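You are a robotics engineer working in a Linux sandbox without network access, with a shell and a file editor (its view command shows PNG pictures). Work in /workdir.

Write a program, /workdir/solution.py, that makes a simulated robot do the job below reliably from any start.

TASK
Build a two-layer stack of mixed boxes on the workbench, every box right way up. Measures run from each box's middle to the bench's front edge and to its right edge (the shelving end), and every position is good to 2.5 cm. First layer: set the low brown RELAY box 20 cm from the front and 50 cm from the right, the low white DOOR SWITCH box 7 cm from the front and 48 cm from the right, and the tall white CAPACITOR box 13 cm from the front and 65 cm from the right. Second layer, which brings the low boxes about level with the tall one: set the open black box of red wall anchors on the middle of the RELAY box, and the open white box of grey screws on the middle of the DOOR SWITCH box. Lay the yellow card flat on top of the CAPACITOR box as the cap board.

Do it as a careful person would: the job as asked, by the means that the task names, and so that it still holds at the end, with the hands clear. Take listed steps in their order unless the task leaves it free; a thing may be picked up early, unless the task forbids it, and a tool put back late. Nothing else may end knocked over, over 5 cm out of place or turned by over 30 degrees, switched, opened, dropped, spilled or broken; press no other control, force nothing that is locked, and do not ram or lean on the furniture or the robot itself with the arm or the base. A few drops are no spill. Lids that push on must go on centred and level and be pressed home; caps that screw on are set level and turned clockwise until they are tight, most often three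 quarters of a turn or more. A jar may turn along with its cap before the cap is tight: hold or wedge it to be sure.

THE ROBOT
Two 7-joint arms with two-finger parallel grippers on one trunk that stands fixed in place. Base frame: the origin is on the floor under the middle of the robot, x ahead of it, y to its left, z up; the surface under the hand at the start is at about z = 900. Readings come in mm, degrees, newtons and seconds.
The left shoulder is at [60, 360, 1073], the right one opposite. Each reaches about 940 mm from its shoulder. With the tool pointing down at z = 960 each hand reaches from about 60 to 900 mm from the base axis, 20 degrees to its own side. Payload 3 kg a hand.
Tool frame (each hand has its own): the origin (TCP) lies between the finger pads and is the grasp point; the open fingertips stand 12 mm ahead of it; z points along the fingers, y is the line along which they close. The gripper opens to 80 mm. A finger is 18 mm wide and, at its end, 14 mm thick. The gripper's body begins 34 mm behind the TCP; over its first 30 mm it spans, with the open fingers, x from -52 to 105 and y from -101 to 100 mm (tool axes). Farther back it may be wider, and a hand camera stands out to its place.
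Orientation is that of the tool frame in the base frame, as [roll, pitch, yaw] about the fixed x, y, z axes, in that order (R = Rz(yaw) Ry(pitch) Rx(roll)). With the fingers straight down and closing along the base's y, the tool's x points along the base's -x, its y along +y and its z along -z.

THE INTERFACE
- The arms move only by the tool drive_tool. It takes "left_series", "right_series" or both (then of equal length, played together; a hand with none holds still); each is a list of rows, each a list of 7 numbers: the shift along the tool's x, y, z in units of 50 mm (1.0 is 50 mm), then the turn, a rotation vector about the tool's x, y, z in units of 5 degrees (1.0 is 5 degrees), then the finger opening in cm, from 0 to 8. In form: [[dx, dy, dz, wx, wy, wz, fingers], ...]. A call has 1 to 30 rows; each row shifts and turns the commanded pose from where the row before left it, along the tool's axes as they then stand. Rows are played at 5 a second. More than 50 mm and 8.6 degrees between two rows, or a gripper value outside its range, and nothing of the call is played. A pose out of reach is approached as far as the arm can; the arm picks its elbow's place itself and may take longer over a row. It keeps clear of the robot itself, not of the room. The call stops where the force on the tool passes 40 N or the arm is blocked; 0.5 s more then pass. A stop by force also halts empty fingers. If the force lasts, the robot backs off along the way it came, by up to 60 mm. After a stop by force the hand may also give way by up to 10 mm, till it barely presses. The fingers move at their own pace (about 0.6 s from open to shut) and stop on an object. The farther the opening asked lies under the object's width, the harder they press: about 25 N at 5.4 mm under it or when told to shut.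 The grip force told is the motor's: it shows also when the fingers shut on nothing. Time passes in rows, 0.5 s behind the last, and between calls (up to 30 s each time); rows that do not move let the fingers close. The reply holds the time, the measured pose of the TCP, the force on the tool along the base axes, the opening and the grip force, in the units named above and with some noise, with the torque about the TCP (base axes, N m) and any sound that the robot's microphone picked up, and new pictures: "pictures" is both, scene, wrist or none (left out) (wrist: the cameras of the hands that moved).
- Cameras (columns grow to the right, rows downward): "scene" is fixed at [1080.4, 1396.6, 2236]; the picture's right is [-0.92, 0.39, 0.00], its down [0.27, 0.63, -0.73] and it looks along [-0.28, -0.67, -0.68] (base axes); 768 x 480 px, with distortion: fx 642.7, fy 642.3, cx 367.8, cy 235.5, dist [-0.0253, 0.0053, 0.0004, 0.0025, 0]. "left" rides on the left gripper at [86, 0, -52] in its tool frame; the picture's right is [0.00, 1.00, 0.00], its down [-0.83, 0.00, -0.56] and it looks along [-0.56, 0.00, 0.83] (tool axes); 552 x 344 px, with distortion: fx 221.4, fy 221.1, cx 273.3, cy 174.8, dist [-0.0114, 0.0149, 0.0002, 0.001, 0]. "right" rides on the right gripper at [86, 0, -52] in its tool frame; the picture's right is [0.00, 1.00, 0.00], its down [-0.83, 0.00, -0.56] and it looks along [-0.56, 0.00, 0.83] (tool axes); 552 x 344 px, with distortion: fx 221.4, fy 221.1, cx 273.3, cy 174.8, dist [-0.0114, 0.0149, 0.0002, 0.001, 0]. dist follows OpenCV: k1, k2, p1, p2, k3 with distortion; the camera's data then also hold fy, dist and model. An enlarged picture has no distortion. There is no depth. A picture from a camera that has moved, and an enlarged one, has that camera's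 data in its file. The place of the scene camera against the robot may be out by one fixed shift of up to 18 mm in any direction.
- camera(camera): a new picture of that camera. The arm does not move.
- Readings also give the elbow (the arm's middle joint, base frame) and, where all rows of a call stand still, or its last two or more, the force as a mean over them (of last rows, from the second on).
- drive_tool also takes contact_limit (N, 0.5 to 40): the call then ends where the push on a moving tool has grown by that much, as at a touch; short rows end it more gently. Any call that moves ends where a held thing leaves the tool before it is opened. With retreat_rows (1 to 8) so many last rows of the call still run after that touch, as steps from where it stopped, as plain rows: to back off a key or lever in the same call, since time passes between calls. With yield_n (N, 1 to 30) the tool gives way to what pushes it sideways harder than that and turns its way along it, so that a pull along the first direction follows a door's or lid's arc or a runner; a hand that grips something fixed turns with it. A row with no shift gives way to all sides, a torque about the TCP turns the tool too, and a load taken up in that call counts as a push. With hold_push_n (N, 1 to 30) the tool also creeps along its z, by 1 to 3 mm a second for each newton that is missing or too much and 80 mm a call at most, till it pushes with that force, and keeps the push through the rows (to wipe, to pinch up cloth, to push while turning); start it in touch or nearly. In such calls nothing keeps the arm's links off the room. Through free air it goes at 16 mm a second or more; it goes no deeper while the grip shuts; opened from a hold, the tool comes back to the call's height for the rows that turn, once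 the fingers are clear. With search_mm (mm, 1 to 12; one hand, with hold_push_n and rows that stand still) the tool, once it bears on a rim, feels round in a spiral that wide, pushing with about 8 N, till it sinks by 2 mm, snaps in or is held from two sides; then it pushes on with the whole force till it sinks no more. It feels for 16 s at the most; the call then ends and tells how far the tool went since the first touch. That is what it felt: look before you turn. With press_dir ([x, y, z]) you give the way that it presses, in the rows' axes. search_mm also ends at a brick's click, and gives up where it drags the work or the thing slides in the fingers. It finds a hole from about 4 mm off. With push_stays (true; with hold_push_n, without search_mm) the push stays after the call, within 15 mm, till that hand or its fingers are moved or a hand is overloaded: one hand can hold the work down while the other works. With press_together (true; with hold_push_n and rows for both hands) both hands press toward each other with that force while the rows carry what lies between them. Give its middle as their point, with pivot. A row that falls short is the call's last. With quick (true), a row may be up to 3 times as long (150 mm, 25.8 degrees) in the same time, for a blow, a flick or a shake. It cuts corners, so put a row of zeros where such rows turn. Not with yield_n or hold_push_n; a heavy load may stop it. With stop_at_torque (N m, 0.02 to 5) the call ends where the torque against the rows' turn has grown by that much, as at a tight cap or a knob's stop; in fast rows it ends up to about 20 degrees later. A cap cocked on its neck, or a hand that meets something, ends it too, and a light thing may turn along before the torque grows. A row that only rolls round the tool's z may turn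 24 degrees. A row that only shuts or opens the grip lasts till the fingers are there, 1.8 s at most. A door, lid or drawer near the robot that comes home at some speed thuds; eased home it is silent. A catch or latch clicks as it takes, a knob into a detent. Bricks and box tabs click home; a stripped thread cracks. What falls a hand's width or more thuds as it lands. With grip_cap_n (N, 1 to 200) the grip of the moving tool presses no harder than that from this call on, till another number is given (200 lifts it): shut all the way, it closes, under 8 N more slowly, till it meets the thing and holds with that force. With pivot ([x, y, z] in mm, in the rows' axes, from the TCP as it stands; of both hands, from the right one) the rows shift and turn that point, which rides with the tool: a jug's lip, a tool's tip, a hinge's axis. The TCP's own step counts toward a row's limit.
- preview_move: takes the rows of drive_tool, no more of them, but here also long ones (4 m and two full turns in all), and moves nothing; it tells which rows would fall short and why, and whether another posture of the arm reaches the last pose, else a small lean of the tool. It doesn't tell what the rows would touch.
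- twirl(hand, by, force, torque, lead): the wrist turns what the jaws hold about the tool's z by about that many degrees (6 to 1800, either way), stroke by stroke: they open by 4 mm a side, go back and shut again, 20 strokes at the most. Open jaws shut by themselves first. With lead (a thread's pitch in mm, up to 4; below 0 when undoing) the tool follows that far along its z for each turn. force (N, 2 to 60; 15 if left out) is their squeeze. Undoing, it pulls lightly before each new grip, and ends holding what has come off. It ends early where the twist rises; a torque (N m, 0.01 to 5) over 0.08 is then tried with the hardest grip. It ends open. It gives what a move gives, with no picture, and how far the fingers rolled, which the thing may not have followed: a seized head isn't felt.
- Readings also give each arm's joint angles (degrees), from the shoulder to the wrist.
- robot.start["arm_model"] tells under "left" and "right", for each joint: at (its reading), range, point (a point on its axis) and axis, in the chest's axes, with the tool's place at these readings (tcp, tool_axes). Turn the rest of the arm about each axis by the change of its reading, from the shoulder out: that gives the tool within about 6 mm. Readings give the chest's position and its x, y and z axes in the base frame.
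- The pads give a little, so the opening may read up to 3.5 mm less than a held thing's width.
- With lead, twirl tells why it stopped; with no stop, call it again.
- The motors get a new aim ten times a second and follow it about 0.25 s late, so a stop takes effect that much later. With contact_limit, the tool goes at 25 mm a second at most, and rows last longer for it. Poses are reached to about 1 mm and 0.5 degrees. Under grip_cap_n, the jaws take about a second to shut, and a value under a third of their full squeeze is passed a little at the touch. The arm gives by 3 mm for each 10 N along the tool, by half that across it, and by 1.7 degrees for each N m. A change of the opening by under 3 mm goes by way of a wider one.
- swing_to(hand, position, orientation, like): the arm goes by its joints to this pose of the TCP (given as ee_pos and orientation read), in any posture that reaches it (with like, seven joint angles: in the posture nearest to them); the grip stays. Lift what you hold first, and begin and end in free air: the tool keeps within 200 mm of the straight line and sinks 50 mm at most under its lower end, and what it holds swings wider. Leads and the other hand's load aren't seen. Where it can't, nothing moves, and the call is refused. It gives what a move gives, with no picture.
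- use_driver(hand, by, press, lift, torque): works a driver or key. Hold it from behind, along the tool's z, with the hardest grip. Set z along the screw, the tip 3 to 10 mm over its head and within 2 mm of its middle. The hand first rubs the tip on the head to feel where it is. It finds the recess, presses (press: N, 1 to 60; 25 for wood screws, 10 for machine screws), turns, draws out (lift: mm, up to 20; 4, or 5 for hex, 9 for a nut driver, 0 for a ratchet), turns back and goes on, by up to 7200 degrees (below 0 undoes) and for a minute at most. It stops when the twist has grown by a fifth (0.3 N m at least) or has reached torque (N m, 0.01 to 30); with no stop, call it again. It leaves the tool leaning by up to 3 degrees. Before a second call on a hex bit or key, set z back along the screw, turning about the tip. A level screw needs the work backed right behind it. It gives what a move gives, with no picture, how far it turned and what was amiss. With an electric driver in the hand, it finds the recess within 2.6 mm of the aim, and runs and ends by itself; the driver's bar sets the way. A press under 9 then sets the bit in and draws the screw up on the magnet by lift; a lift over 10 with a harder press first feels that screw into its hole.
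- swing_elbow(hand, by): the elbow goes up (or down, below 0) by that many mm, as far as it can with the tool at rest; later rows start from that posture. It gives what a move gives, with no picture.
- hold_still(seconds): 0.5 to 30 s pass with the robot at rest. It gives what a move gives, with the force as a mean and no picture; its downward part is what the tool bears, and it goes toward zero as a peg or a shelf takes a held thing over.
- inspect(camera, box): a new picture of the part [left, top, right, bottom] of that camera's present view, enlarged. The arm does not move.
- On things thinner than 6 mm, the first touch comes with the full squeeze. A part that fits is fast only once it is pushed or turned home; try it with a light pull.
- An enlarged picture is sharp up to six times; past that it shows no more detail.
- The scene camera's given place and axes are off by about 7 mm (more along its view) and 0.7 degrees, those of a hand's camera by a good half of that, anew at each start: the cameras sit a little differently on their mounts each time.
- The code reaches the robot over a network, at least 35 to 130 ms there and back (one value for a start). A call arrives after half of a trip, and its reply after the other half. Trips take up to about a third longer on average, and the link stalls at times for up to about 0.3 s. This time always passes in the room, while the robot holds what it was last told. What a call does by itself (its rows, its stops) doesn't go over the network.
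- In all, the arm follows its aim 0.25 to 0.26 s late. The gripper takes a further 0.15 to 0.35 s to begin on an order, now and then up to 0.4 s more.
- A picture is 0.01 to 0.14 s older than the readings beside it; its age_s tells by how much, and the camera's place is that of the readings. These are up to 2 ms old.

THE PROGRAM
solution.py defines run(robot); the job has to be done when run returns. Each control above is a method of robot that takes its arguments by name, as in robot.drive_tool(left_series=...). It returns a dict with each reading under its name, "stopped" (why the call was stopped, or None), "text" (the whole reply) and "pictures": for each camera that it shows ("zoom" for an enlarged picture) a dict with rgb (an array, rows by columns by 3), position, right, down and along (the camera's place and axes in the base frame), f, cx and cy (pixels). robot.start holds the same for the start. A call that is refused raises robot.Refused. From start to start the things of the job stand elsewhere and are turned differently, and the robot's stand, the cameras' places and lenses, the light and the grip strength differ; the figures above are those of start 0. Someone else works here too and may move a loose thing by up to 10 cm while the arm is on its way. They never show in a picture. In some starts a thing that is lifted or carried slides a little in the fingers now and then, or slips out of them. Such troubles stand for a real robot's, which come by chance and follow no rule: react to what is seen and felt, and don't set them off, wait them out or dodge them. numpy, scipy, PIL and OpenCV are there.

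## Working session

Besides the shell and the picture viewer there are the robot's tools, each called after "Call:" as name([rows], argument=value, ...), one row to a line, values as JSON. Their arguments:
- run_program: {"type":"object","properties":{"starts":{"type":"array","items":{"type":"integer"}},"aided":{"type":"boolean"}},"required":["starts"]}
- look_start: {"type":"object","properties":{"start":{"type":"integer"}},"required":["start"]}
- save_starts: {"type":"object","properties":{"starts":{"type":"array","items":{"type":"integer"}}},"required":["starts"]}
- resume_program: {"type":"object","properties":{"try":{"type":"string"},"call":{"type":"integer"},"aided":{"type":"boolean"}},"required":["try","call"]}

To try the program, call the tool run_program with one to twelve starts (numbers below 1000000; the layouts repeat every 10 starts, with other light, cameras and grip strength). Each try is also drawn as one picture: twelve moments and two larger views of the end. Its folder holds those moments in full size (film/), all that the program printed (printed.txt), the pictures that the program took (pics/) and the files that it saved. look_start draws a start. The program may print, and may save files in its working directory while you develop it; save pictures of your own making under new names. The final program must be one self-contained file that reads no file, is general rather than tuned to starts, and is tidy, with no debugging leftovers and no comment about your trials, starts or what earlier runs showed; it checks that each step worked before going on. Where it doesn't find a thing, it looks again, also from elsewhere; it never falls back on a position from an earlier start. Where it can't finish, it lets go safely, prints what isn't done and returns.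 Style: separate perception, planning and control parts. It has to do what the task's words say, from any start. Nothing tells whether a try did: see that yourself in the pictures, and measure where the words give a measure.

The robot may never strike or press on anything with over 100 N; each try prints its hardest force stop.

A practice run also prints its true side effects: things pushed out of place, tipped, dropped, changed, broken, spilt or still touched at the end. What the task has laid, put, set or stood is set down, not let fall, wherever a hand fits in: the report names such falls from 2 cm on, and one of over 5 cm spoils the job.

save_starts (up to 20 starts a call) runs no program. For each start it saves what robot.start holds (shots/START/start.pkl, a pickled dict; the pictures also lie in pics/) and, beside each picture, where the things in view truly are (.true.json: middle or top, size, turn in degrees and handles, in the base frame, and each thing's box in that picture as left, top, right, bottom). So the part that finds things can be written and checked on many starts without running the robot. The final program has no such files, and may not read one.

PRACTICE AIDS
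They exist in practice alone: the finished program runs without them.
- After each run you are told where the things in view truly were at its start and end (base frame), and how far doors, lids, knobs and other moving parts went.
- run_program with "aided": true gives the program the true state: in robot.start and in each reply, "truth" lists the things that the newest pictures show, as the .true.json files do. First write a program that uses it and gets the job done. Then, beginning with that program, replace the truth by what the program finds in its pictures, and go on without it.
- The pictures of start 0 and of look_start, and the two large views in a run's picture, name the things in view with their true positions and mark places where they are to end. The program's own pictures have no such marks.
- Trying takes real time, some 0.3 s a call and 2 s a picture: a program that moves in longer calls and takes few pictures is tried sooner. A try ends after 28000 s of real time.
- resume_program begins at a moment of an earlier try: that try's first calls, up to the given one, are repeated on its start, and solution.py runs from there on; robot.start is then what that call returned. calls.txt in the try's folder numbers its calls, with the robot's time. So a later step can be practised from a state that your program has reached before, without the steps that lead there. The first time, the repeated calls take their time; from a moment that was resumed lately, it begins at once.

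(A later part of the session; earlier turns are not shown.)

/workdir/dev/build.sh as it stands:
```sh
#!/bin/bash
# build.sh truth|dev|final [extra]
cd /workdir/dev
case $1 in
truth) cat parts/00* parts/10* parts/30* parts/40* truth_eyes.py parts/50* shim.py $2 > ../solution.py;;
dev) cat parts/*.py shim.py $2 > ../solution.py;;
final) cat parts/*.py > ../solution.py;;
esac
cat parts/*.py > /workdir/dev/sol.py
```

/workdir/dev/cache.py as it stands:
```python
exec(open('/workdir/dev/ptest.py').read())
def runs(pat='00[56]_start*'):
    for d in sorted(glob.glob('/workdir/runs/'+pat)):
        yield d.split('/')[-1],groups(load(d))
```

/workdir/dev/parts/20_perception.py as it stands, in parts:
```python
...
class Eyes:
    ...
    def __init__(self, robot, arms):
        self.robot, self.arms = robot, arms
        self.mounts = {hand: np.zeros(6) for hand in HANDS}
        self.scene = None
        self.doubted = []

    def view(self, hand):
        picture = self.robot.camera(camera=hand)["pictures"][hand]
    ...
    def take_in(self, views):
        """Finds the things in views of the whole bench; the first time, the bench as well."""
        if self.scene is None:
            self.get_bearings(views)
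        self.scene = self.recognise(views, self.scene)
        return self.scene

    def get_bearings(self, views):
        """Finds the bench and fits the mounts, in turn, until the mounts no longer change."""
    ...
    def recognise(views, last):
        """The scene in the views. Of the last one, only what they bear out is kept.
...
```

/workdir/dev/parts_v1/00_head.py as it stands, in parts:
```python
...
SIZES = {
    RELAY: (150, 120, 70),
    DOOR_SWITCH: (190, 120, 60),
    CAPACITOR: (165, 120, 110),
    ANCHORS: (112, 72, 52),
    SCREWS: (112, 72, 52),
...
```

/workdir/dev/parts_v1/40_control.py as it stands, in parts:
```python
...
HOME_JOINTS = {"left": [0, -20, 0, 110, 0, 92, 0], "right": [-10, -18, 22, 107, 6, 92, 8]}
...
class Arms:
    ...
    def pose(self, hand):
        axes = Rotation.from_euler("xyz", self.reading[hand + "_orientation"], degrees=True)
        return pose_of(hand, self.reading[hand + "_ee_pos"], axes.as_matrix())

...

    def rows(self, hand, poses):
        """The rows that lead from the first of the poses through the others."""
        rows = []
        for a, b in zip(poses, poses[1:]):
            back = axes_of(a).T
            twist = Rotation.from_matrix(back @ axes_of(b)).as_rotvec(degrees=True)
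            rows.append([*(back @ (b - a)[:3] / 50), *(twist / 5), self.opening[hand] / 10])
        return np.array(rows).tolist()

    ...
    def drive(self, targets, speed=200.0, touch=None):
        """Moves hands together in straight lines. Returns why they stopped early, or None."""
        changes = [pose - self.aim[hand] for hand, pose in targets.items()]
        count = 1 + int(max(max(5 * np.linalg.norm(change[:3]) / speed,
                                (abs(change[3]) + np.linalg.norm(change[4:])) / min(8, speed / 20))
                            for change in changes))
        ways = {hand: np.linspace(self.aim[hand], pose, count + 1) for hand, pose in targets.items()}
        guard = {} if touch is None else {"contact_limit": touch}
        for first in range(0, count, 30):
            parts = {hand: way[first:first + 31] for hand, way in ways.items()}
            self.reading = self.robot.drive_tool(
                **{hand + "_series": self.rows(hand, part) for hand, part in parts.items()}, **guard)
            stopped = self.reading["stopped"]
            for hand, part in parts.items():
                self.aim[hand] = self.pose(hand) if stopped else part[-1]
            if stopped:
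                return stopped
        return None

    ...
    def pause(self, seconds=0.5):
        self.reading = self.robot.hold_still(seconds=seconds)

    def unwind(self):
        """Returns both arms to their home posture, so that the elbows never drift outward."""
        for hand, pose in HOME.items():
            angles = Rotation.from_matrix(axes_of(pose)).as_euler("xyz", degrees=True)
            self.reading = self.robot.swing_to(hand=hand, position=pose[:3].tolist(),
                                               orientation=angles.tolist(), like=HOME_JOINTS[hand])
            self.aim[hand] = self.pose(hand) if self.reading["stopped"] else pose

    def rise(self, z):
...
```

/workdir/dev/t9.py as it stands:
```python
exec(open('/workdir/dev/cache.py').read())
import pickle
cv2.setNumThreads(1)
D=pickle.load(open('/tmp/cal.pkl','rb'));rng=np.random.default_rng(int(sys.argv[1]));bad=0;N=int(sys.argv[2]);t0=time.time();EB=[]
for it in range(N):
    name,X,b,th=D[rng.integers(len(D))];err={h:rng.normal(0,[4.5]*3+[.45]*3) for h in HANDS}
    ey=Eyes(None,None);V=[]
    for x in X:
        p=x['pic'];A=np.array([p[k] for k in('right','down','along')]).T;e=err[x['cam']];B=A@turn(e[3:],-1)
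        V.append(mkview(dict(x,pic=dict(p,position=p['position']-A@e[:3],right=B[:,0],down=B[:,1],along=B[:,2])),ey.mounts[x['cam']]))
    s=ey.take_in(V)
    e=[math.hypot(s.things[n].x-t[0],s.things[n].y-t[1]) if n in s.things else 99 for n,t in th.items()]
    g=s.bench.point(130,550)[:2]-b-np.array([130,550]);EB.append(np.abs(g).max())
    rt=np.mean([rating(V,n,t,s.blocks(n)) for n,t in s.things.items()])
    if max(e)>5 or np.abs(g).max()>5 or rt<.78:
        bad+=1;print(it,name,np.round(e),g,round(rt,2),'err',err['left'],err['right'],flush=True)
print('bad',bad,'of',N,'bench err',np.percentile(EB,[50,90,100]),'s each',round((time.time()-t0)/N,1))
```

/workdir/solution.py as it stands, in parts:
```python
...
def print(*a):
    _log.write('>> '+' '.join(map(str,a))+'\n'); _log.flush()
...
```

```bash
cd /workdir/dev; export OMP_NUM_THREADS=1; python3 - <<'EOF'
p='parts/20_perception.py';s=open(p).read()
s=s.replace('''        self.scene = None
        self.doubted = []
''','''        self.scene = None
        self.saw_everything = False
        self.doubted = []
''')
s=s.replace('''        """Finds the things in views of the whole bench; the first time, the bench as well."""
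        if self.scene is None:
            self.get_bearings(views)
        self.scene = self.recognise(views, self.scene)
''','''        """Finds the things in views of the whole bench; until all were seen, the bench too."""
        if not self.saw_everything:
            self.get_bearings(views)
        self.scene = self.recognise(views, self.scene)
        self.saw_everything |= len(self.scene.things) == len(SIZES)
''')
open(p,'w').write(s)
s=open('t9.py').read()
s=s.replace("rng.normal(0,[4.5]*3+[.45]*3)","rng.normal(0,[SG]*3+[SG/10]*3)").replace("EB=[]\n","EB=[];SG=float(sys.argv[3])\n")
open('t9.py','w').write(s)
EOF
nohup python3 t9.py 3 45 4.5 > /tmp/a.txt 2>&1 &
nohup python3 t9.py 4 40 6.5 > /tmp/b.txt 2>&1 &
cat parts/30_planning.py
```

```text
# ======================================================================================
# Planning
# ======================================================================================

SHOULDERS = {"left": np.array([60.0, 360.0, 1073.0]), "right": np.array([60.0, -360.0, 1073.0])}
WRIST_BEHIND, WRIST_ASIDE, ARM_LENGTH = 207.0, 88.0, 700.0
CLUTTER_HEIGHT = 30.0
TRAVEL_HEIGHT = 200.0
STAND_OFF = 16.0
GRIP_DEPTH = 24.0
SET_DOWN_HEIGHT = 15.0
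DRAG_OPENING = 30.0
ROOMY = 80.0

# How a hand may stand against the side of a box: its spin, and how far it leans outward.
# Poking is done with the back of one finger, where there is no room for two.
SQUEEZING = list(itertools.product((180, 0), (20, 28, 12, 36, 0)))
PUSHING = list(itertools.product((180, 0), (10, 20, 0, 30, -12, -22)))
POKING = list(itertools.product((90, 270), (0, 10, 20)))

# The part of the bench that is kept free for the work.
BARE_FRONT, BARE_RIGHT = (65, 380), (230, 1220)


def wrist_of(pose):
    return pose[:3] - WRIST_BEHIND * axes_of(pose)[:, 2]


def in_reach(hand, pose):
    along = axes_of(pose)[:, 2]
    arm = wrist_of(pose) - SHOULDERS[hand]
    stretch = math.hypot(np.linalg.norm(np.cross(arm, along)) - WRIST_ASIDE, arm @ along)
    return stretch <= ARM_LENGTH and SPIN_RANGE[hand][0] <= pose[3] <= SPIN_RANGE[hand][1]


def overhead(hand, pose, z):
    """The pose raised to z, and drawn toward the shoulder if the arm is too short up there."""
    pose = at_height(pose, max(z, pose[2]))
    inward = (SHOULDERS[hand] - pose[:3]) * [1, 1, 0]
    for part in np.linspace(0, 0.2, 21):
        if in_reach(hand, shifted(pose, part * inward)):
            return shifted(pose, part * inward)
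    return pose


def goal_of(name, scene):
    """Where a thing belongs, turned as little as can be from how it stands."""
    thing = scene.things[name]
    if name in FIRST_LAYER:
        front, right, yaw = FIRST_LAYER[name]
        x, y, z = scene.bench.point(*np.add((front, right), ELBOW_ROOM[name]))
        yaw += scene.bench.yaw
    else:
        base = scene.things[SECOND_LAYER[name]]
        x, y, z, yaw = base.x, base.y, base.top, base.yaw
    return Block(x, y, z, thing.yaw + wrap(yaw - thing.yaw, 180), thing.size)


@dataclass
class Contact:
    """One hand with its fingertips against a side of a box."""

    hand: str
    outward: float
    way_in: list
    start: np.ndarray
    end: np.ndarray


@dataclass
class Slide:
    name: str
    start: Block
    end: Block
    opening: float
    contacts: list

    def ways(self):
        return {c.hand: [*c.way_in, c.start, c.end] for c in self.contacts}


@dataclass
class Transfer:
    name: str
    start: Block
    end: Block
    hand: str
    way_in: list
    pick: np.ndarray
    carry: list

    def ways(self):
        return {self.hand: [*self.way_in, self.pick, *self.carry]}


class Drag(Transfer):
    """The card is not lifted, but drawn along under the fingertips."""


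class Planner:
    """Finds moves that are within reach and keep clear of everything in a scene."""

    def __init__(self, scene):
        self.scene = scene
        self.bench = scene.bench
        self.furniture = self.bench.furniture()

    def plans(self, name):
        """Yields moves that further a thing, the best first; the last ones only make room."""
        goal = goal_of(name, self.scene)
        direct = self.slides(name, goal) if name in FIRST_LAYER else self.transfers(name, goal)
        yield from itertools.islice(direct, 12)
        yield from itertools.islice(self.clearings(name, goal), 12)

    def obstacles(self, name):
        """All that stands still while a thing moves; what lies on the thing goes with it."""
        moving = self.scene.things[name]
        return self.furniture + [
            block for other, block in self.scene.things.items()
            if other != name and not (block.z > moving.top - 5 and block.gap(moving) < 0)]

    @staticmethod
    def is_clear(points, poses, obstacles, margin):
        """Whether tool points keep the margin from the obstacles all along a way."""
        cloud = [placed(points, poses[0])]
        for a, b in zip(poses, poses[1:]):
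            count = 1 + int((np.linalg.norm((b - a)[:3]) + 2 * np.linalg.norm((b - a)[3:])) / 18)
            cloud += [placed(points, p) for p in np.linspace(a, b, count + 1)[1:]]
        cloud = np.vstack(cloud)
        return all(block.distance(cloud[cloud[:, 2] < block.top + margin]).min(initial=margin)
                   >= margin for block in obstacles)

    def way_in(self, hand, pose, hover_z):
        """From the travel height to a hover straight above a pose."""
        hover = at_height(pose, hover_z)
        return [overhead(hand, hover, self.bench.z + TRAVEL_HEIGHT), hover]

    # Sliding the closed boxes.

    def slides(self, name, goal):
        """Yields first legs of routes that bring a box to the goal, the best first."""
        box = self.scene.things[name]
        for margin in (9.0, 3.0):
            for route in self.routes(box, goal):
                legs = list(zip([box] + route, route))
                if all(self.is_open(name, a, b) for a, b in legs) and \
                        all(any(self.leg_slides(name, a, b, margin)) for a, b in legs[1:]):
                    yield from itertools.islice(self.leg_slides(name, *legs[0], margin), 4)

    def routes(self, box, goal):
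        """The straight way, then ways round one corner, then round two."""
        if abs(goal.yaw - box.yaw) > 45:
            yield [replace(box, yaw=box.yaw + math.copysign(40, goal.yaw - box.yaw))]
            return
        yield [goal]
        ahead, aside = goal.to_local(box.foot)[:2]
        vias = [[(ahead, 0)], [(0, aside)]]
        for detour in (30, -30, 60, -60, 100, -100):
            vias += [[(detour, aside), (detour, 0)], [(ahead, detour), (0, detour)]]
        for via in vias:
            route = [box]
            for place in [goal.at(goal.to_base([*point, 0])) for point in via] + [goal]:
                if place.apart(route[-1]) > 5:
                    route.append(place)
            if len(route) > 1:
                yield route[1:]

    def is_open(self, name, start, end):
        """Whether a box can slide this way, on the bench and touching nothing new."""
        others = [b for b in self.obstacles(name) if b.z < start.top and b.top > start.z]
        least = [min(2.0, start.gap(block) - 1.0) for block in others]
        return self.bench.measures(end.foot)[0] > 45 and all(
            stage.gap(block) >= room
            for stage in stages(start, end, 10) for block, room in zip(others, least))

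    def leg_slides(self, name, start, end, margin):
        yield from self.squeezes(name, start, end, margin)
        yield from self.pushes(name, start, end, margin)

    def squeezes(self, name, start, end, margin):
        """Ways to slide a box between both hands."""
        left = 90 + wrap(start.yaw - 90, 90)
        for grip in self.grips(start):
            found = [list(itertools.islice(
                self.contacts(name, hand, side, start, end, grip, SQUEEZING, margin), 3))
                for hand, side in zip(HANDS, (left, left + 180))]
            for a, b in itertools.product(*found):
                if self.hands_fit(a.start, b.start, grip[0]):
                    yield Slide(name, start, end, grip[0], [a, b])
                    break

    def pushes(self, name, start, end, margin):
        """Ways to push a box straight ahead of one hand."""
        way = end.foot - start.foot
        behind = math.degrees(math.atan2(-way[1], -way[0]))
        side = behind + wrap(start.yaw - behind, 90)
        if start.apart(end) < 4 or abs(end.yaw - start.yaw) > 20 or \
                start.apart(end) * abs(math.sin(math.radians(side - behind))) > 6 + start.apart(end) / 10:
            return
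        touch = start.foot + 60 * heading(side)
        hands = sorted(HANDS, key=lambda hand: np.linalg.norm(touch - SHOULDERS[hand]))
        for attitudes, grip, hand in itertools.product(
                (PUSHING, POKING), self.grips(start, pushing=True), hands):
            contact = next(self.contacts(name, hand, side, start, end, grip, attitudes, margin), None)
            if contact:
                yield Slide(name, start, end, grip[0], [contact])

    @staticmethod
    def grips(box, pushing=False):
        """Opening, offset along the side, height of the fingertips and pitch; the best first."""
        top = box.size[2]
        best = min(top - 18, 65 if pushing else 85)
        heights = {best, top - 12, top - 25, max(best - 20, CLUTTER_HEIGHT + 8)}
        offsets = (0,) if pushing else (0, -15, 15, -30, 30, -42, 42)
        return sorted(itertools.product((70, 40, 16), offsets, heights, (0, 10, 20, 32)),
                      key=lambda g: (70 - g[0]) / 2 + abs(g[1]) + abs(g[2] - best) / 2 + g[3])

    def contacts(self, name, hand, side, start, end, grip, attitudes, margin):
        """Yields ways for a hand to bear on the side of a box that faces a heading."""
        opening, offset, height, pitch = grip
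        across = abs(wrap(side - start.yaw, 180)) > 45
        depth, length = start.size[1::-1] if across else start.size[:2]
        if abs(offset) + opening / 2 + 18 > length / 2:
            return
        outward, along = heading(side), heading(side + 90)
        along = along * math.copysign(1, along @ (start.foot - SHOULDERS[hand]))
        fingers = [finger_points(opening, 1), finger_points(opening, -1)]
        for camera_side, lean in attitudes:
            axes = (turn(np.cross(along, UP), pitch) @ turn(np.cross(UP, outward), lean)
                    @ turn(UP, side + camera_side) @ FINGERS_DOWN)
            z = height - FINGERTIP * axes[2, 2]
            turned = [points @ axes.T + z * UP for points in fingers]
            tips = [points[:, 2].min() for points in turned]
            if max(tips) > start.size[2] - 9 or min(tips) < CLUTTER_HEIGHT:
                continue
            bearing = np.vstack(turned)
            bearing = bearing[bearing[:, 2] < start.size[2]]
            out = depth / 2 - (bearing @ outward).min() - 1.0
            aside = offset - FINGERTIP * axes[:, 2] @ along
            first = pose_of(hand, start.foot + out * outward + aside * along + z * UP, axes)
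            last = carried(first, start, end)
            before = shifted(first, STAND_OFF * outward)
            after = shifted(last, 8 * heading(side + end.yaw - start.yaw))
            way_in = self.way_in(hand, before, before[2] + start.size[2] - min(tips) + 35)
            way = [*way_in, before, first, last, after, shifted(after, 90 * UP)]
            if all(in_reach(hand, pose) for pose in way[:-1]) and \
                    (HAND_BODY @ axes[2]).min() + z > CLUTTER_HEIGHT and \
                    self.is_clear(HAND_BODY, [first], [start], margin) and \
                    self.is_clear(hand_points(opening), way, self.obstacles(name), margin) and \
                    self.is_clear(hand_points(opening), way[:3], self.riders(name), margin):
                yield Contact(hand, side, way_in, first, last)

    def riders(self, name):
        """The thing itself and what lies on it."""
        standing = self.obstacles(name)
        return [block for block in self.scene.things.values() if block not in standing]

    @staticmethod
    def hands_fit(left, right, opening):
        a, b = (placed(hand_points(opening)[::2], p) for p in (left, right))
        return np.linalg.norm(wrist_of(left) - wrist_of(right)) > 250 and \
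            np.linalg.norm(a[:, None] - b[None], axis=2).min() > 40

    # Carrying the open boxes and the card.

    def transfers(self, name, goal):
        """Yields ways to grip a thing across its width and set it down at the goal."""
        thing = self.scene.things[name]
        points, obstacles = hand_points(FULL_OPENING), self.obstacles(name)
        around = [block for block in obstacles if block.top > thing.z + 5]
        beside = [block for block in obstacles if block.top > goal.z + 5]
        grasps = self.grasps(name, goal)
        for margin, direct in ((8.0, False), (3.0, False), (3.0, True), (0.0, True)):
            for hand, pick, end in grasps:
                way_in = self.way_in(hand, pick, pick[2] + (45 if name == CARD else 65))
                place = carried(pick, thing, end)
                if not (in_reach(hand, way_in[1])
                        and all(end.gap(block) > margin for block in beside)
                        and self.is_clear(points, [*way_in, pick], around, margin)
                        and self.is_clear(HAND_BODY, [pick], [thing], margin)
                        and self.is_clear(points, [shifted(place, 80 * UP), place], beside, margin)):
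                    continue
                for way in self.carry_ways(name, end, direct):
                    carry = [carried(pick, thing, block) for block in way]
                    if all(in_reach(hand, pose) for pose in carry) and \
                            all(stage.clearance(block) > 1.5 * margin for a, b in zip(way, way[1:])
                                for stage in stages(a, b, 12)[1:] for block in obstacles) and \
                            self.is_clear(points, carry, obstacles, margin):
                        yield Transfer(name, thing, end, hand, way_in, pick, carry)
                        break

    def grasps(self, name, goal):
        """Hand, tool pose and resulting goal of all grips within reach, the best first."""
        thing = self.scene.things[name]
        leans = (0, 6, -6) if name == CARD else (0, 10, -10, 20, -20, 30, -30)
        ranked = []
        for hand, flip, lean, offset in itertools.product(HANDS, (0, 180), leans, (0, 10, -10, 20, -20)):
            axes = turn(heading(thing.yaw + 90), lean) @ turn(UP, thing.yaw + flip) @ FINGERS_DOWN
            height = max(0, thing.size[2] - GRIP_DEPTH) - (finger_points(0, 1) @ axes[2]).min()
            pick = pose_of(hand, thing.to_base([offset, 0, height]), axes)
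            for twist in (0, 180, -180, 90, -90) if in_reach(hand, pick) else ():
                end = replace(goal, yaw=goal.yaw + twist)
                place = carried(pick, thing, end)
                crosswise = (40 if name == CARD else 8) if twist % 180 else 0
                cost = (abs(lean) + 1.5 * abs(offset) + crosswise
                        + (abs(pick[3]) + abs(place[3]) + abs(place[3] - pick[3])) / 30
                        + np.linalg.norm(pick[:3] - SHOULDERS[hand]) / 10)
                if in_reach(hand, place):
                    ranked.append((cost, hand, pick, end))
        return [option[1:] for option in sorted(ranked, key=lambda option: option[0])]

    def carry_ways(self, name, end, direct):
        """Yields ways, as blocks, from the lift to just above the goal.

        A thing travels low over the bare bench, rises beside its support and crosses a single
        edge, so that it has little to fall on. A direct way leads straight over everything.
        """
        thing = self.scene.things[name]
        above = replace(end, z=end.z + SET_DOWN_HEIGHT)
        if direct or abs(thing.z - end.z) < 5:
            for z in max(thing.z, end.z) + np.array([SET_DOWN_HEIGHT, 45, 70, 95, 120]):
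                yield [replace(thing, z=z), replace(end, z=z), above]
            return
        others = self.obstacles(name)
        landings = []
        for side, room in itertools.product((0, 90, 180, 270) if name == CARD else (0, 180), (28, 85)):
            row = (end.at(end.foot + far * heading(end.yaw + side)) for far in range(60, 260, 5))
            landing = next((b for b in row if all(b.gap(block) > room for block in others)), None)
            if landing and self.bench.measures(landing.foot)[0] > 50:
                landings.append((thing.apart(landing) + 2 * room, landing))
        for _, landing in sorted(landings, key=lambda ranked: ranked[0]):
            for z in thing.z + np.array([CLUTTER_HEIGHT + 10, 60, 85]):
                yield [replace(thing, z=z), replace(landing, z=z), replace(landing, z=above.z), above]

    # Making room.

    def clearings(self, name, goal):
        """Yields moves that shift a hemmed-in thing, or one whose turn is yet to come."""
        things, names = self.scene.things, list(SIZES)
        way = stages(things[name], goal) if name in FIRST_LAYER else [things[name]]
        nearness = {other: min(things[other].gap(stage) for stage in way)
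                    for other in names[names.index(name) + 1:] if other in things}
        for other in sorted(nearness, key=nearness.get):
            if nearness[other] < ROOMY:
                yield from self.shifts(other, way)
        if name in SECOND_LAYER:
            yield from self.shifts(name, [])

    def shifts(self, name, way):
        """Yields moves of a thing over the bench, to more room from the others and from a way."""
        thing = self.scene.things[name]
        if thing.z > self.bench.z + 5:
            return
        around = way + [block for block in self.obstacles(name) if block.top > self.bench.z + 5]

        def room(place):
            return -sum(max(0.0, ROOMY - place.gap(block)) ** 2 for block in around)

        places = [thing.at(thing.foot + far * heading(thing.yaw + side))
                  for far in (40, 70, 100, 140) for side in range(0, 360, 45)]
        for place in sorted(places, key=lambda place: 5 * place.apart(thing) - room(place)):
            front, right = self.bench.measures(place.foot)
            if room(place) > room(thing) and BARE_FRONT[0] < front < BARE_FRONT[1] and \
                    BARE_RIGHT[0] < right < BARE_RIGHT[1]:
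                if name in SECOND_LAYER:
                    yield from itertools.islice(self.transfers(name, place), 2)
                if self.is_open(name, thing, place):
                    shoves = self.drags if name == CARD else self.pushes
                    yield from itertools.islice(shoves(name, thing, place, 3.0), 2)

    def drags(self, name, start, end, margin):
        """Ways to draw the card along with two fingertips that press on its middle."""
        obstacles = self.obstacles(name)
        for hand, spin in itertools.product(HANDS, (0, 180, 90, 270)):
            press = pose_of(hand, start.to_base([0, 0, start.size[2] + FINGERTIP]),
                            turn(UP, start.yaw + spin) @ FINGERS_DOWN)
            plan = Drag(name, start, end, hand, self.way_in(hand, press, press[2] + 45), press,
                        [carried(press, start, end)])
            way = plan.ways()[hand]
            if all(in_reach(hand, pose) for pose in way) and \
                    self.is_clear(hand_points(DRAG_OPENING), way, obstacles, margin):
                yield plan
```

```bash
cd /workdir/dev; python3 - <<'EOF'
p='parts/40_control.py';s=open(p).read()
s=s.replace('''            self.reading = self.robot.drive_tool(
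                **{hand + "_series": self.rows(hand, part) for hand, part in parts.items()}, **guard)
            stopped = self.reading["stopped"]
''','''            series = {hand + "_series": self.rows(hand, part) for hand, part in parts.items()}
            stopped = self.order(self.robot.drive_tool, **series, **guard)
''')
s=s.replace('''    def rows(self, hand, poses):
''','''    def order(self, control, **arguments):
        """Calls one of the robot's controls. Returns why it stopped or was refused, or None."""
        try:
            self.reading = control(**arguments)
        except self.robot.Refused as refusal:
            return f"refused: {refusal}"
        return self.reading["stopped"]

    def rows(self, hand, poses):
''')
s=s.replace('''        self.reading = self.robot.drive_tool(
            **{hand + "_series": self.rows(hand, [self.aim[hand]] * 4)})
''','''        self.order(self.robot.drive_tool, **{hand + "_series": self.rows(hand, [self.aim[hand]] * 4)})
''')
s=s.replace('''        self.reading = self.robot.hold_still(seconds=seconds)
''','''        self.order(self.robot.hold_still, seconds=seconds)
''')
s=s.replace('''            self.reading = self.robot.swing_to(hand=hand, position=pose[:3].tolist(),
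                                               orientation=angles.tolist(), like=HOME_JOINTS[hand])
            self.aim[hand] = self.pose(hand) if self.reading["stopped"] else pose
''','''            stopped = self.order(self.robot.swing_to, hand=hand, position=pose[:3].tolist(),
                                 orientation=angles.tolist(), like=HOME_JOINTS[hand])
            self.aim[hand] = self.pose(hand) if stopped else pose
''')
open(p,'w').write(s)
EOF
sleep 560; cat /tmp/a.txt /tmp/b.txt
```

```text
(no output)
```

```bash
sleep 570; cat /tmp/a.txt /tmp/b.txt
```

```text
(no output)
```

```bash
sleep 400; cat /tmp/a.txt /tmp/b.txt; ps aux | grep t9 | head
```

```text
bad 0 of 45 bench err [1.42 2.59 4.46] s each 31.3
bad 0 of 40 bench err [1.5  2.95 4.69] s each 33.7
agent     1581  0.0  0.0   4320  2648 ?        S    13:54   0:00 grep t9
```

```bash
cd /workdir/dev; export OMP_NUM_THREADS=1; ./build.sh dev x1.py; cat mc.py; nohup python3 mc.py 3 500 slip > /tmp/a.txt 2>&1 &
```

```text
exec(open('/workdir/dev/lay.py').read().split("if __name__")[0])
exec(open('/workdir/dev/parts/50_job.py').read())
import pickle
rng=np.random.default_rng(int(sys.argv[1]))
def free(sc,n,t,room=4):
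    f,r=sc.bench.measures(t.foot)
    dish=sc.bench.block((285,385),(70,170),(0,30))
    return f>40 and f<440 and all(t.gap(b)>room for b in sc.blocks(n)+[dish] if b.z<t.top)
def first_plan(sc,n):
    pl=Planner(sc)
    return next(pl.plans(n),None) if hasattr(pl,'plans') else next((pl.slides if n in FIRST_LAYER else pl.transfers)(n,goal_of(n,sc)),None)
def apply(sc,p):
    for m,b in list(sc.things.items()):
        if m!=p.name and b.z>p.start.top-5 and b.gap(p.start)<0:
            sc.things[m]=replace(b.at(p.end.to_base(p.start.to_local(b.foot))),yaw=b.yaw+p.end.yaw-p.start.yaw)
    sc.things[p.name]=p.end
import collections
cnt=collections.Counter();bad=[];t0=time.time()
while time.time()-t0<float(sys.argv[2]):
    i=rng.integers(10);sc=layout(i);names=list(SIZES);v=names[rng.integers(6)]
    for n in names[:names.index(v)]: sc.things[n]=goal_of(n,sc)
    slip=len(sys.argv)>3
    if slip:
        if v in FIRST_LAYER: continue
        p=first_plan(sc,v);way=[p.start]+[replace(p.start.at(q[:2]-(carried(p.pick,p.start,p.start)[:2]-p.start.foot[:2])*0),yaw=p.start.yaw+q[3]-p.pick[3]) for q in p.carry]
    for _ in range(50):
        if slip:
            k=min(len(way)-2,rng.choice([1,1,2,3]));t=moved(replace(way[k].towards(way[k+1],rng.uniform()*(1 if k<3 else .3)),z=900.),*rng.normal(0,[8,8,8]))
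            if free(sc,v,t,1): break
            continue
        t=moved(sc.things[v],*(rng.uniform(35,100)*heading(rng.uniform(0,360)))[:2],rng.normal(0,3))
        if free(sc,v,t): break
    else: continue
    sc.things[v]=t;s0=Scene(sc.bench,dict(sc.things));kinds='';tm=0
    for k in range(7):
        if not needs_work(v,sc): break
        t1=time.time();p=first_plan(sc,v);tm=max(tm,time.time()-t1)
        if p is None: break
        kinds+=('T' if isinstance(p,Transfer) else 'PS'[len(p.contacts)-1])+('' if p.name==v else '*');apply(sc,p)
    ok=not needs_work(v,sc);cnt[v[-11:],ok,kinds]+=1
    if not ok or tm>20:
        bad.append((v,s0));print('FAIL' if not ok else 'SLOW',round(tm),i,v,np.round(sc.bench.measures(t.foot)),round(t.yaw),kinds,[(m[-6:],round(t.gap(b))) for m,b in sc.things.items() if m!=v and t.gap(b)<50],flush=True)
for k in sorted(cnt): print(k,cnt[k])
pickle.dump([(v,(s.bench.x,s.bench.y),{n:(t.x,t.y,t.z,t.yaw) for n,t in s.things.items()}) for v,s in bad],open(f'/tmp/bad{sys.argv[1]}.pkl','wb'))
```

Call:
run_program(starts=[20], aided=true)

```text
start 20: the program ran to its end; ended at 152 s after 76 calls; force stops 0; side effects: none; picture: runs/014_start20/film.png
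truly, at the start (base frame, mm): parts box middle [800.0, -50.0, 935.0], turned -90.0 degrees; workbench front top [570.0, 150.0, 900.0], turned -90.0 degrees; parts box middle [510.0, -230.0, 930.0], turned -90.0 degrees; parts box middle [586.0, 256.0, 955.0], turned 0.0 degrees; box of wall anchors middle [820.0, 234.0, 926.0], turned 0.0 degrees; box of wood screws middle [703.0, -254.0, 926.0], turned 0.0 degrees; index card middle [587.0, 463.0, 901.0], turned 1.0 degrees; case screw middle [765.0, -405.0, 921.0], turned -90.0 degrees; case screw middle [765.0, -421.0, 921.0], turned -90.0 degrees; case screw middle [785.0, -413.0, 921.0], turned -90.0 degrees; steel parts dish middle [775.0, -420.0, 915.0], turned -90.0 degrees; case screw middle [785.0, -429.0, 921.0], turned -90.0 degrees; white drive coupler middle [1020.0, -252.0, 951.0], turned -90.0 degrees; spare turntable motor middle [1023.0, -250.0, 928.0], turned -90.0 degrees; third roller wheel middle [951.0, 51.0, 909.0], turned to -0.1 degrees (shut 0.0, open 360.0); glass turntable tray middle [1020.0, -290.0, 911.0], turned -75.0 degrees
truly, at the end (base frame, mm): parts box middle [800.0, -50.0, 935.0], turned -90.0 degrees; workbench front top [570.0, 150.0, 900.0], turned -90.0 degrees; parts box middle [510.0, -109.0, 930.0], turned -90.0 degrees; parts box middle [586.0, 186.0, 955.0], turned 0.0 degrees; box of wall anchors middle [824.0, 287.0, 926.0], turned -5.0 degrees; box of wood screws middle [703.0, -206.0, 926.0], turned 0.0 degrees; index card middle [603.0, 489.0, 901.0], turned 2.0 degrees
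truly, parts that move: third roller wheel turns from 0 (shut) to 360 (open) degrees: -0.1 at the start, -0.1 to -0.1 on the way, -0.1 at the end; microwave door turns from 0 (shut) to 112 (open) degrees: 0 at the start, 0 to 0 on the way, 0 at the end; time dial turns from 0 (shut) to 300 (open) degrees: 0 at the start, 0 to 0 on the way, 0 at the end; power dial turns from 0 (shut) to 120 (open) degrees: 120 at the start, 120 to 120 on the way, 120 at the end; start button slides from 0 (shut) to 2 (open) mm: -0 at the start, -0 to -0 on the way, -0 at the end; stop button slides from 0 (shut) to 2 (open) mm: -0 at the start, -0 to -0 on the way, -0 at the end; second roller wheel turns from 0 (shut) to 360 (open) degrees: -0.1 at the start, -0.1 to -0.1 on the way, -0.1 at the end
```

```bash
cd /workdir/dev; grep ">>" ../runs/014_start20/log.txt | cut -c1-220
```

```text
>> SCENE 10 440,-540 AY box:(801,-51,900,-90|0.85) CH box:(511,-231,900,-90|0.93) OR box:(586,255,900,-0|0.94) nchors:(820,232,900,-1|0.81) screws:(705,-253,900,-0|0.93) w card:(587,462,900,1|0.97)
>> EXP drag ('Drag', array([617., 522., 900.]), 0, [])
>> PLAN Drag yellow card [617. 522. 900.] {'left': array([587., 462., 914.,   1.,   0.,  -0.])}
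>> CLOSE yellow card [-0.8  0.6 -0.1]
>> EXP push screws sideways ('Slide', array([ 705., -203.,  900.]), 70, [array([ 705., -299.,  945.,   90.,   10.,   -0.])])
>> PLAN Slide box of screws [ 705. -203.  900.] {'right': array([ 705., -299.,  945.,   90.,   10.,   -0.])}
>> CLOSE box of screws [-0.1  0.   0.6]
>> CLOSE box of screws [ 0.  -1.8  0.3]
>> EXP push cap ('Slide', array([586., 185., 900.]), 70, [array([587., 325., 976., -90., -10.,   0.])])
>> PLAN Slide CAPACITOR box [586. 185. 900.] {'left': array([587., 325., 976., -90., -10.,   0.])}
>> CLOSE CAPACITOR box [-1.  -0.1  0. ]
>> CLOSE CAPACITOR box [-1.1 -0.2 -0.1]
>> SCENE 4 440,-540 AY box:(800,-51,900,-90|0.82) CH box:(511,-231,900,-90|0.92) OR box:(586,185,900,0|0.89) nchors:(821,234,900,1|0.75) screws:(706,-205,900,0|0.89) w card:(603,488,900,2|0.91)
>> EXP push relay None
>> EXP push door ('Slide', array([ 511., -111.,  900.]), 70, [array([ 511., -336.,  953.,   90.,   10.,    0.])])
>> PLAN Slide DOOR SWITCH box [ 511. -111.  900.] {'right': array([ 511., -336.,  953.,   90.,   10.,    0.])}
>> CLOSE DOOR SWITCH box [-0.8  1.5  0. ]
>> CLOSE DOOR SWITCH box [-1.8  2.2  0.8]
>> EXP poke anchors ('Slide', array([820., 284., 900.]), 70, [array([820., 150., 945.,   1.,   0., -10.])])
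>> PLAN Slide box of wall anchors [820. 284. 900.] {'left': array([820., 150., 945.,   1.,   0., -10.])}
>> CLOSE box of wall anchors [-2.4 -1.7 -1.5]
>> CLOSE box of wall anchors [ 0.  -2.2 -0.8]
>> SCENE 4 440,-540 AY box:(800,-52,900,-90|0.82) CH box:(511,-110,900,-90|0.84) OR box:(587,185,900,0|0.87) nchors:(825,287,900,-6|0.80) screws:(706,-205,900,-0|0.88) w card:(604,488,900,2|0.91)
>> elbow -374.0 clock 152.1 real 291 cpu 66
```

```bash
cd /workdir/dev; sleep 200; cat /tmp/a.txt; ./build.sh final; python3 -m pyflakes ../solution.py 2>&1 | head; awk 'length>100' ../solution.py | wc -l;  awk 'length>105 {print FILENAME": "FNR": "length}' ../solution.py; python3 - <<'EOF'
import ast,re,collections
s=open('/workdir/solution.py').read();t=ast.parse(s)
names=collections.Counter(re.findall(r'[A-Za-z_]\w*',s))
for n in ast.walk(t):
    if isinstance(n,(ast.FunctionDef,ast.ClassDef)) and names[n.name]<2: print('unused',n.name)
    if isinstance(n,ast.Name) and isinstance(n.ctx,ast.Store) and names[n.id]<2: print('unused var',n.id)
    if isinstance(n,ast.alias) and names[n.asname or n.name]<2: print('unused import',n.name)
EOF
```

```text
FAIL 12 8 box of wall anchors [293. 664.] -8  [('OR box', 20)]
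FAIL 12 8 box of wall anchors [276. 661.] -7  [('OR box', 4)]
('all anchors', False, '') 2
('all anchors', True, 'PT') 2
('all anchors', True, 'T') 138
('all anchors', True, 'TT') 7
('x of screws', True, 'T') 160
('yellow card', True, 'T') 113
('yellow card', True, 'TT') 17
python3.13: No module named pyflakes
17
../solution.py: 398: 109
../solution.py: 886: 106
unused run
```

```bash
cd /workdir/dev; awk 'length>100 {print FILENAME":"FNR": "$0}' parts/*.py
```

```text
parts/20_perception.py:47:     return values.reshape(rows.size // 2, -1)[:len(flat)].reshape(pixels.shape[:-1] + image.shape[2:])
parts/20_perception.py:133:             sample(self.colours, line + k * along + across) - sample(self.colours, line + k * along - across)
parts/20_perception.py:135:         strength = np.linalg.norm(changes.mean(0), axis=2) - 0.5 * np.linalg.norm(changes.std(0), axis=2)
parts/20_perception.py:147:         lines = [(thing.point(0, 0), thing.point(0, 1200)), (thing.point(0, 0), thing.point(520, 0))]
parts/20_perception.py:207:                             np.array([10.0, 10.0, 6.0, 0.7]), np.array([0, 0, 0, fitted.z - thing.z]))
parts/20_perception.py:295:         filled, framed = (cv2.filter2D(np.float32(image), -1, template, borderType=cv2.BORDER_CONSTANT)
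parts/20_perception.py:303:             found.append(Block(*places[peak][:2], area.z, area.yaw + yaws[turns[peak]], SIZES[name]))
parts/30_planning.py:199:                 start.apart(end) * abs(math.sin(math.radians(side - behind))) > 6 + start.apart(end) / 10:
parts/30_planning.py:205:             contact = next(self.contacts(name, hand, side, start, end, grip, attitudes, margin), None)
parts/30_planning.py:282:                         and self.is_clear(points, [shifted(place, 80 * UP), place], beside, margin)):
parts/30_planning.py:298:         for hand, flip, lean, offset in itertools.product(HANDS, (0, 180), leans, (0, 10, -10, 20, -20)):
parts/30_planning.py:327:         for side, room in itertools.product((0, 90, 180, 270) if name == CARD else (0, 180), (28, 85)):
parts/30_planning.py:334:                 yield [replace(thing, z=z), replace(landing, z=z), replace(landing, z=above.z), above]
parts/40_control.py:82:         ways = {hand: np.linspace(self.aim[hand], pose, count + 1) for hand, pose in targets.items()}
parts/40_control.py:116:         self.order(self.robot.drive_tool, **{hand + "_series": self.rows(hand, [self.aim[hand]] * 4)})
parts/40_control.py:134:         first = {hand: at_height(pose, min(z, self.aim[hand][2] + 70)) for hand, pose in low.items()}
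parts/40_control.py:210:                 8 + SQUEEZE_GIVE * max(0, arms.force(hand) @ back[hand]))) for hand in contacts}, 40)
```

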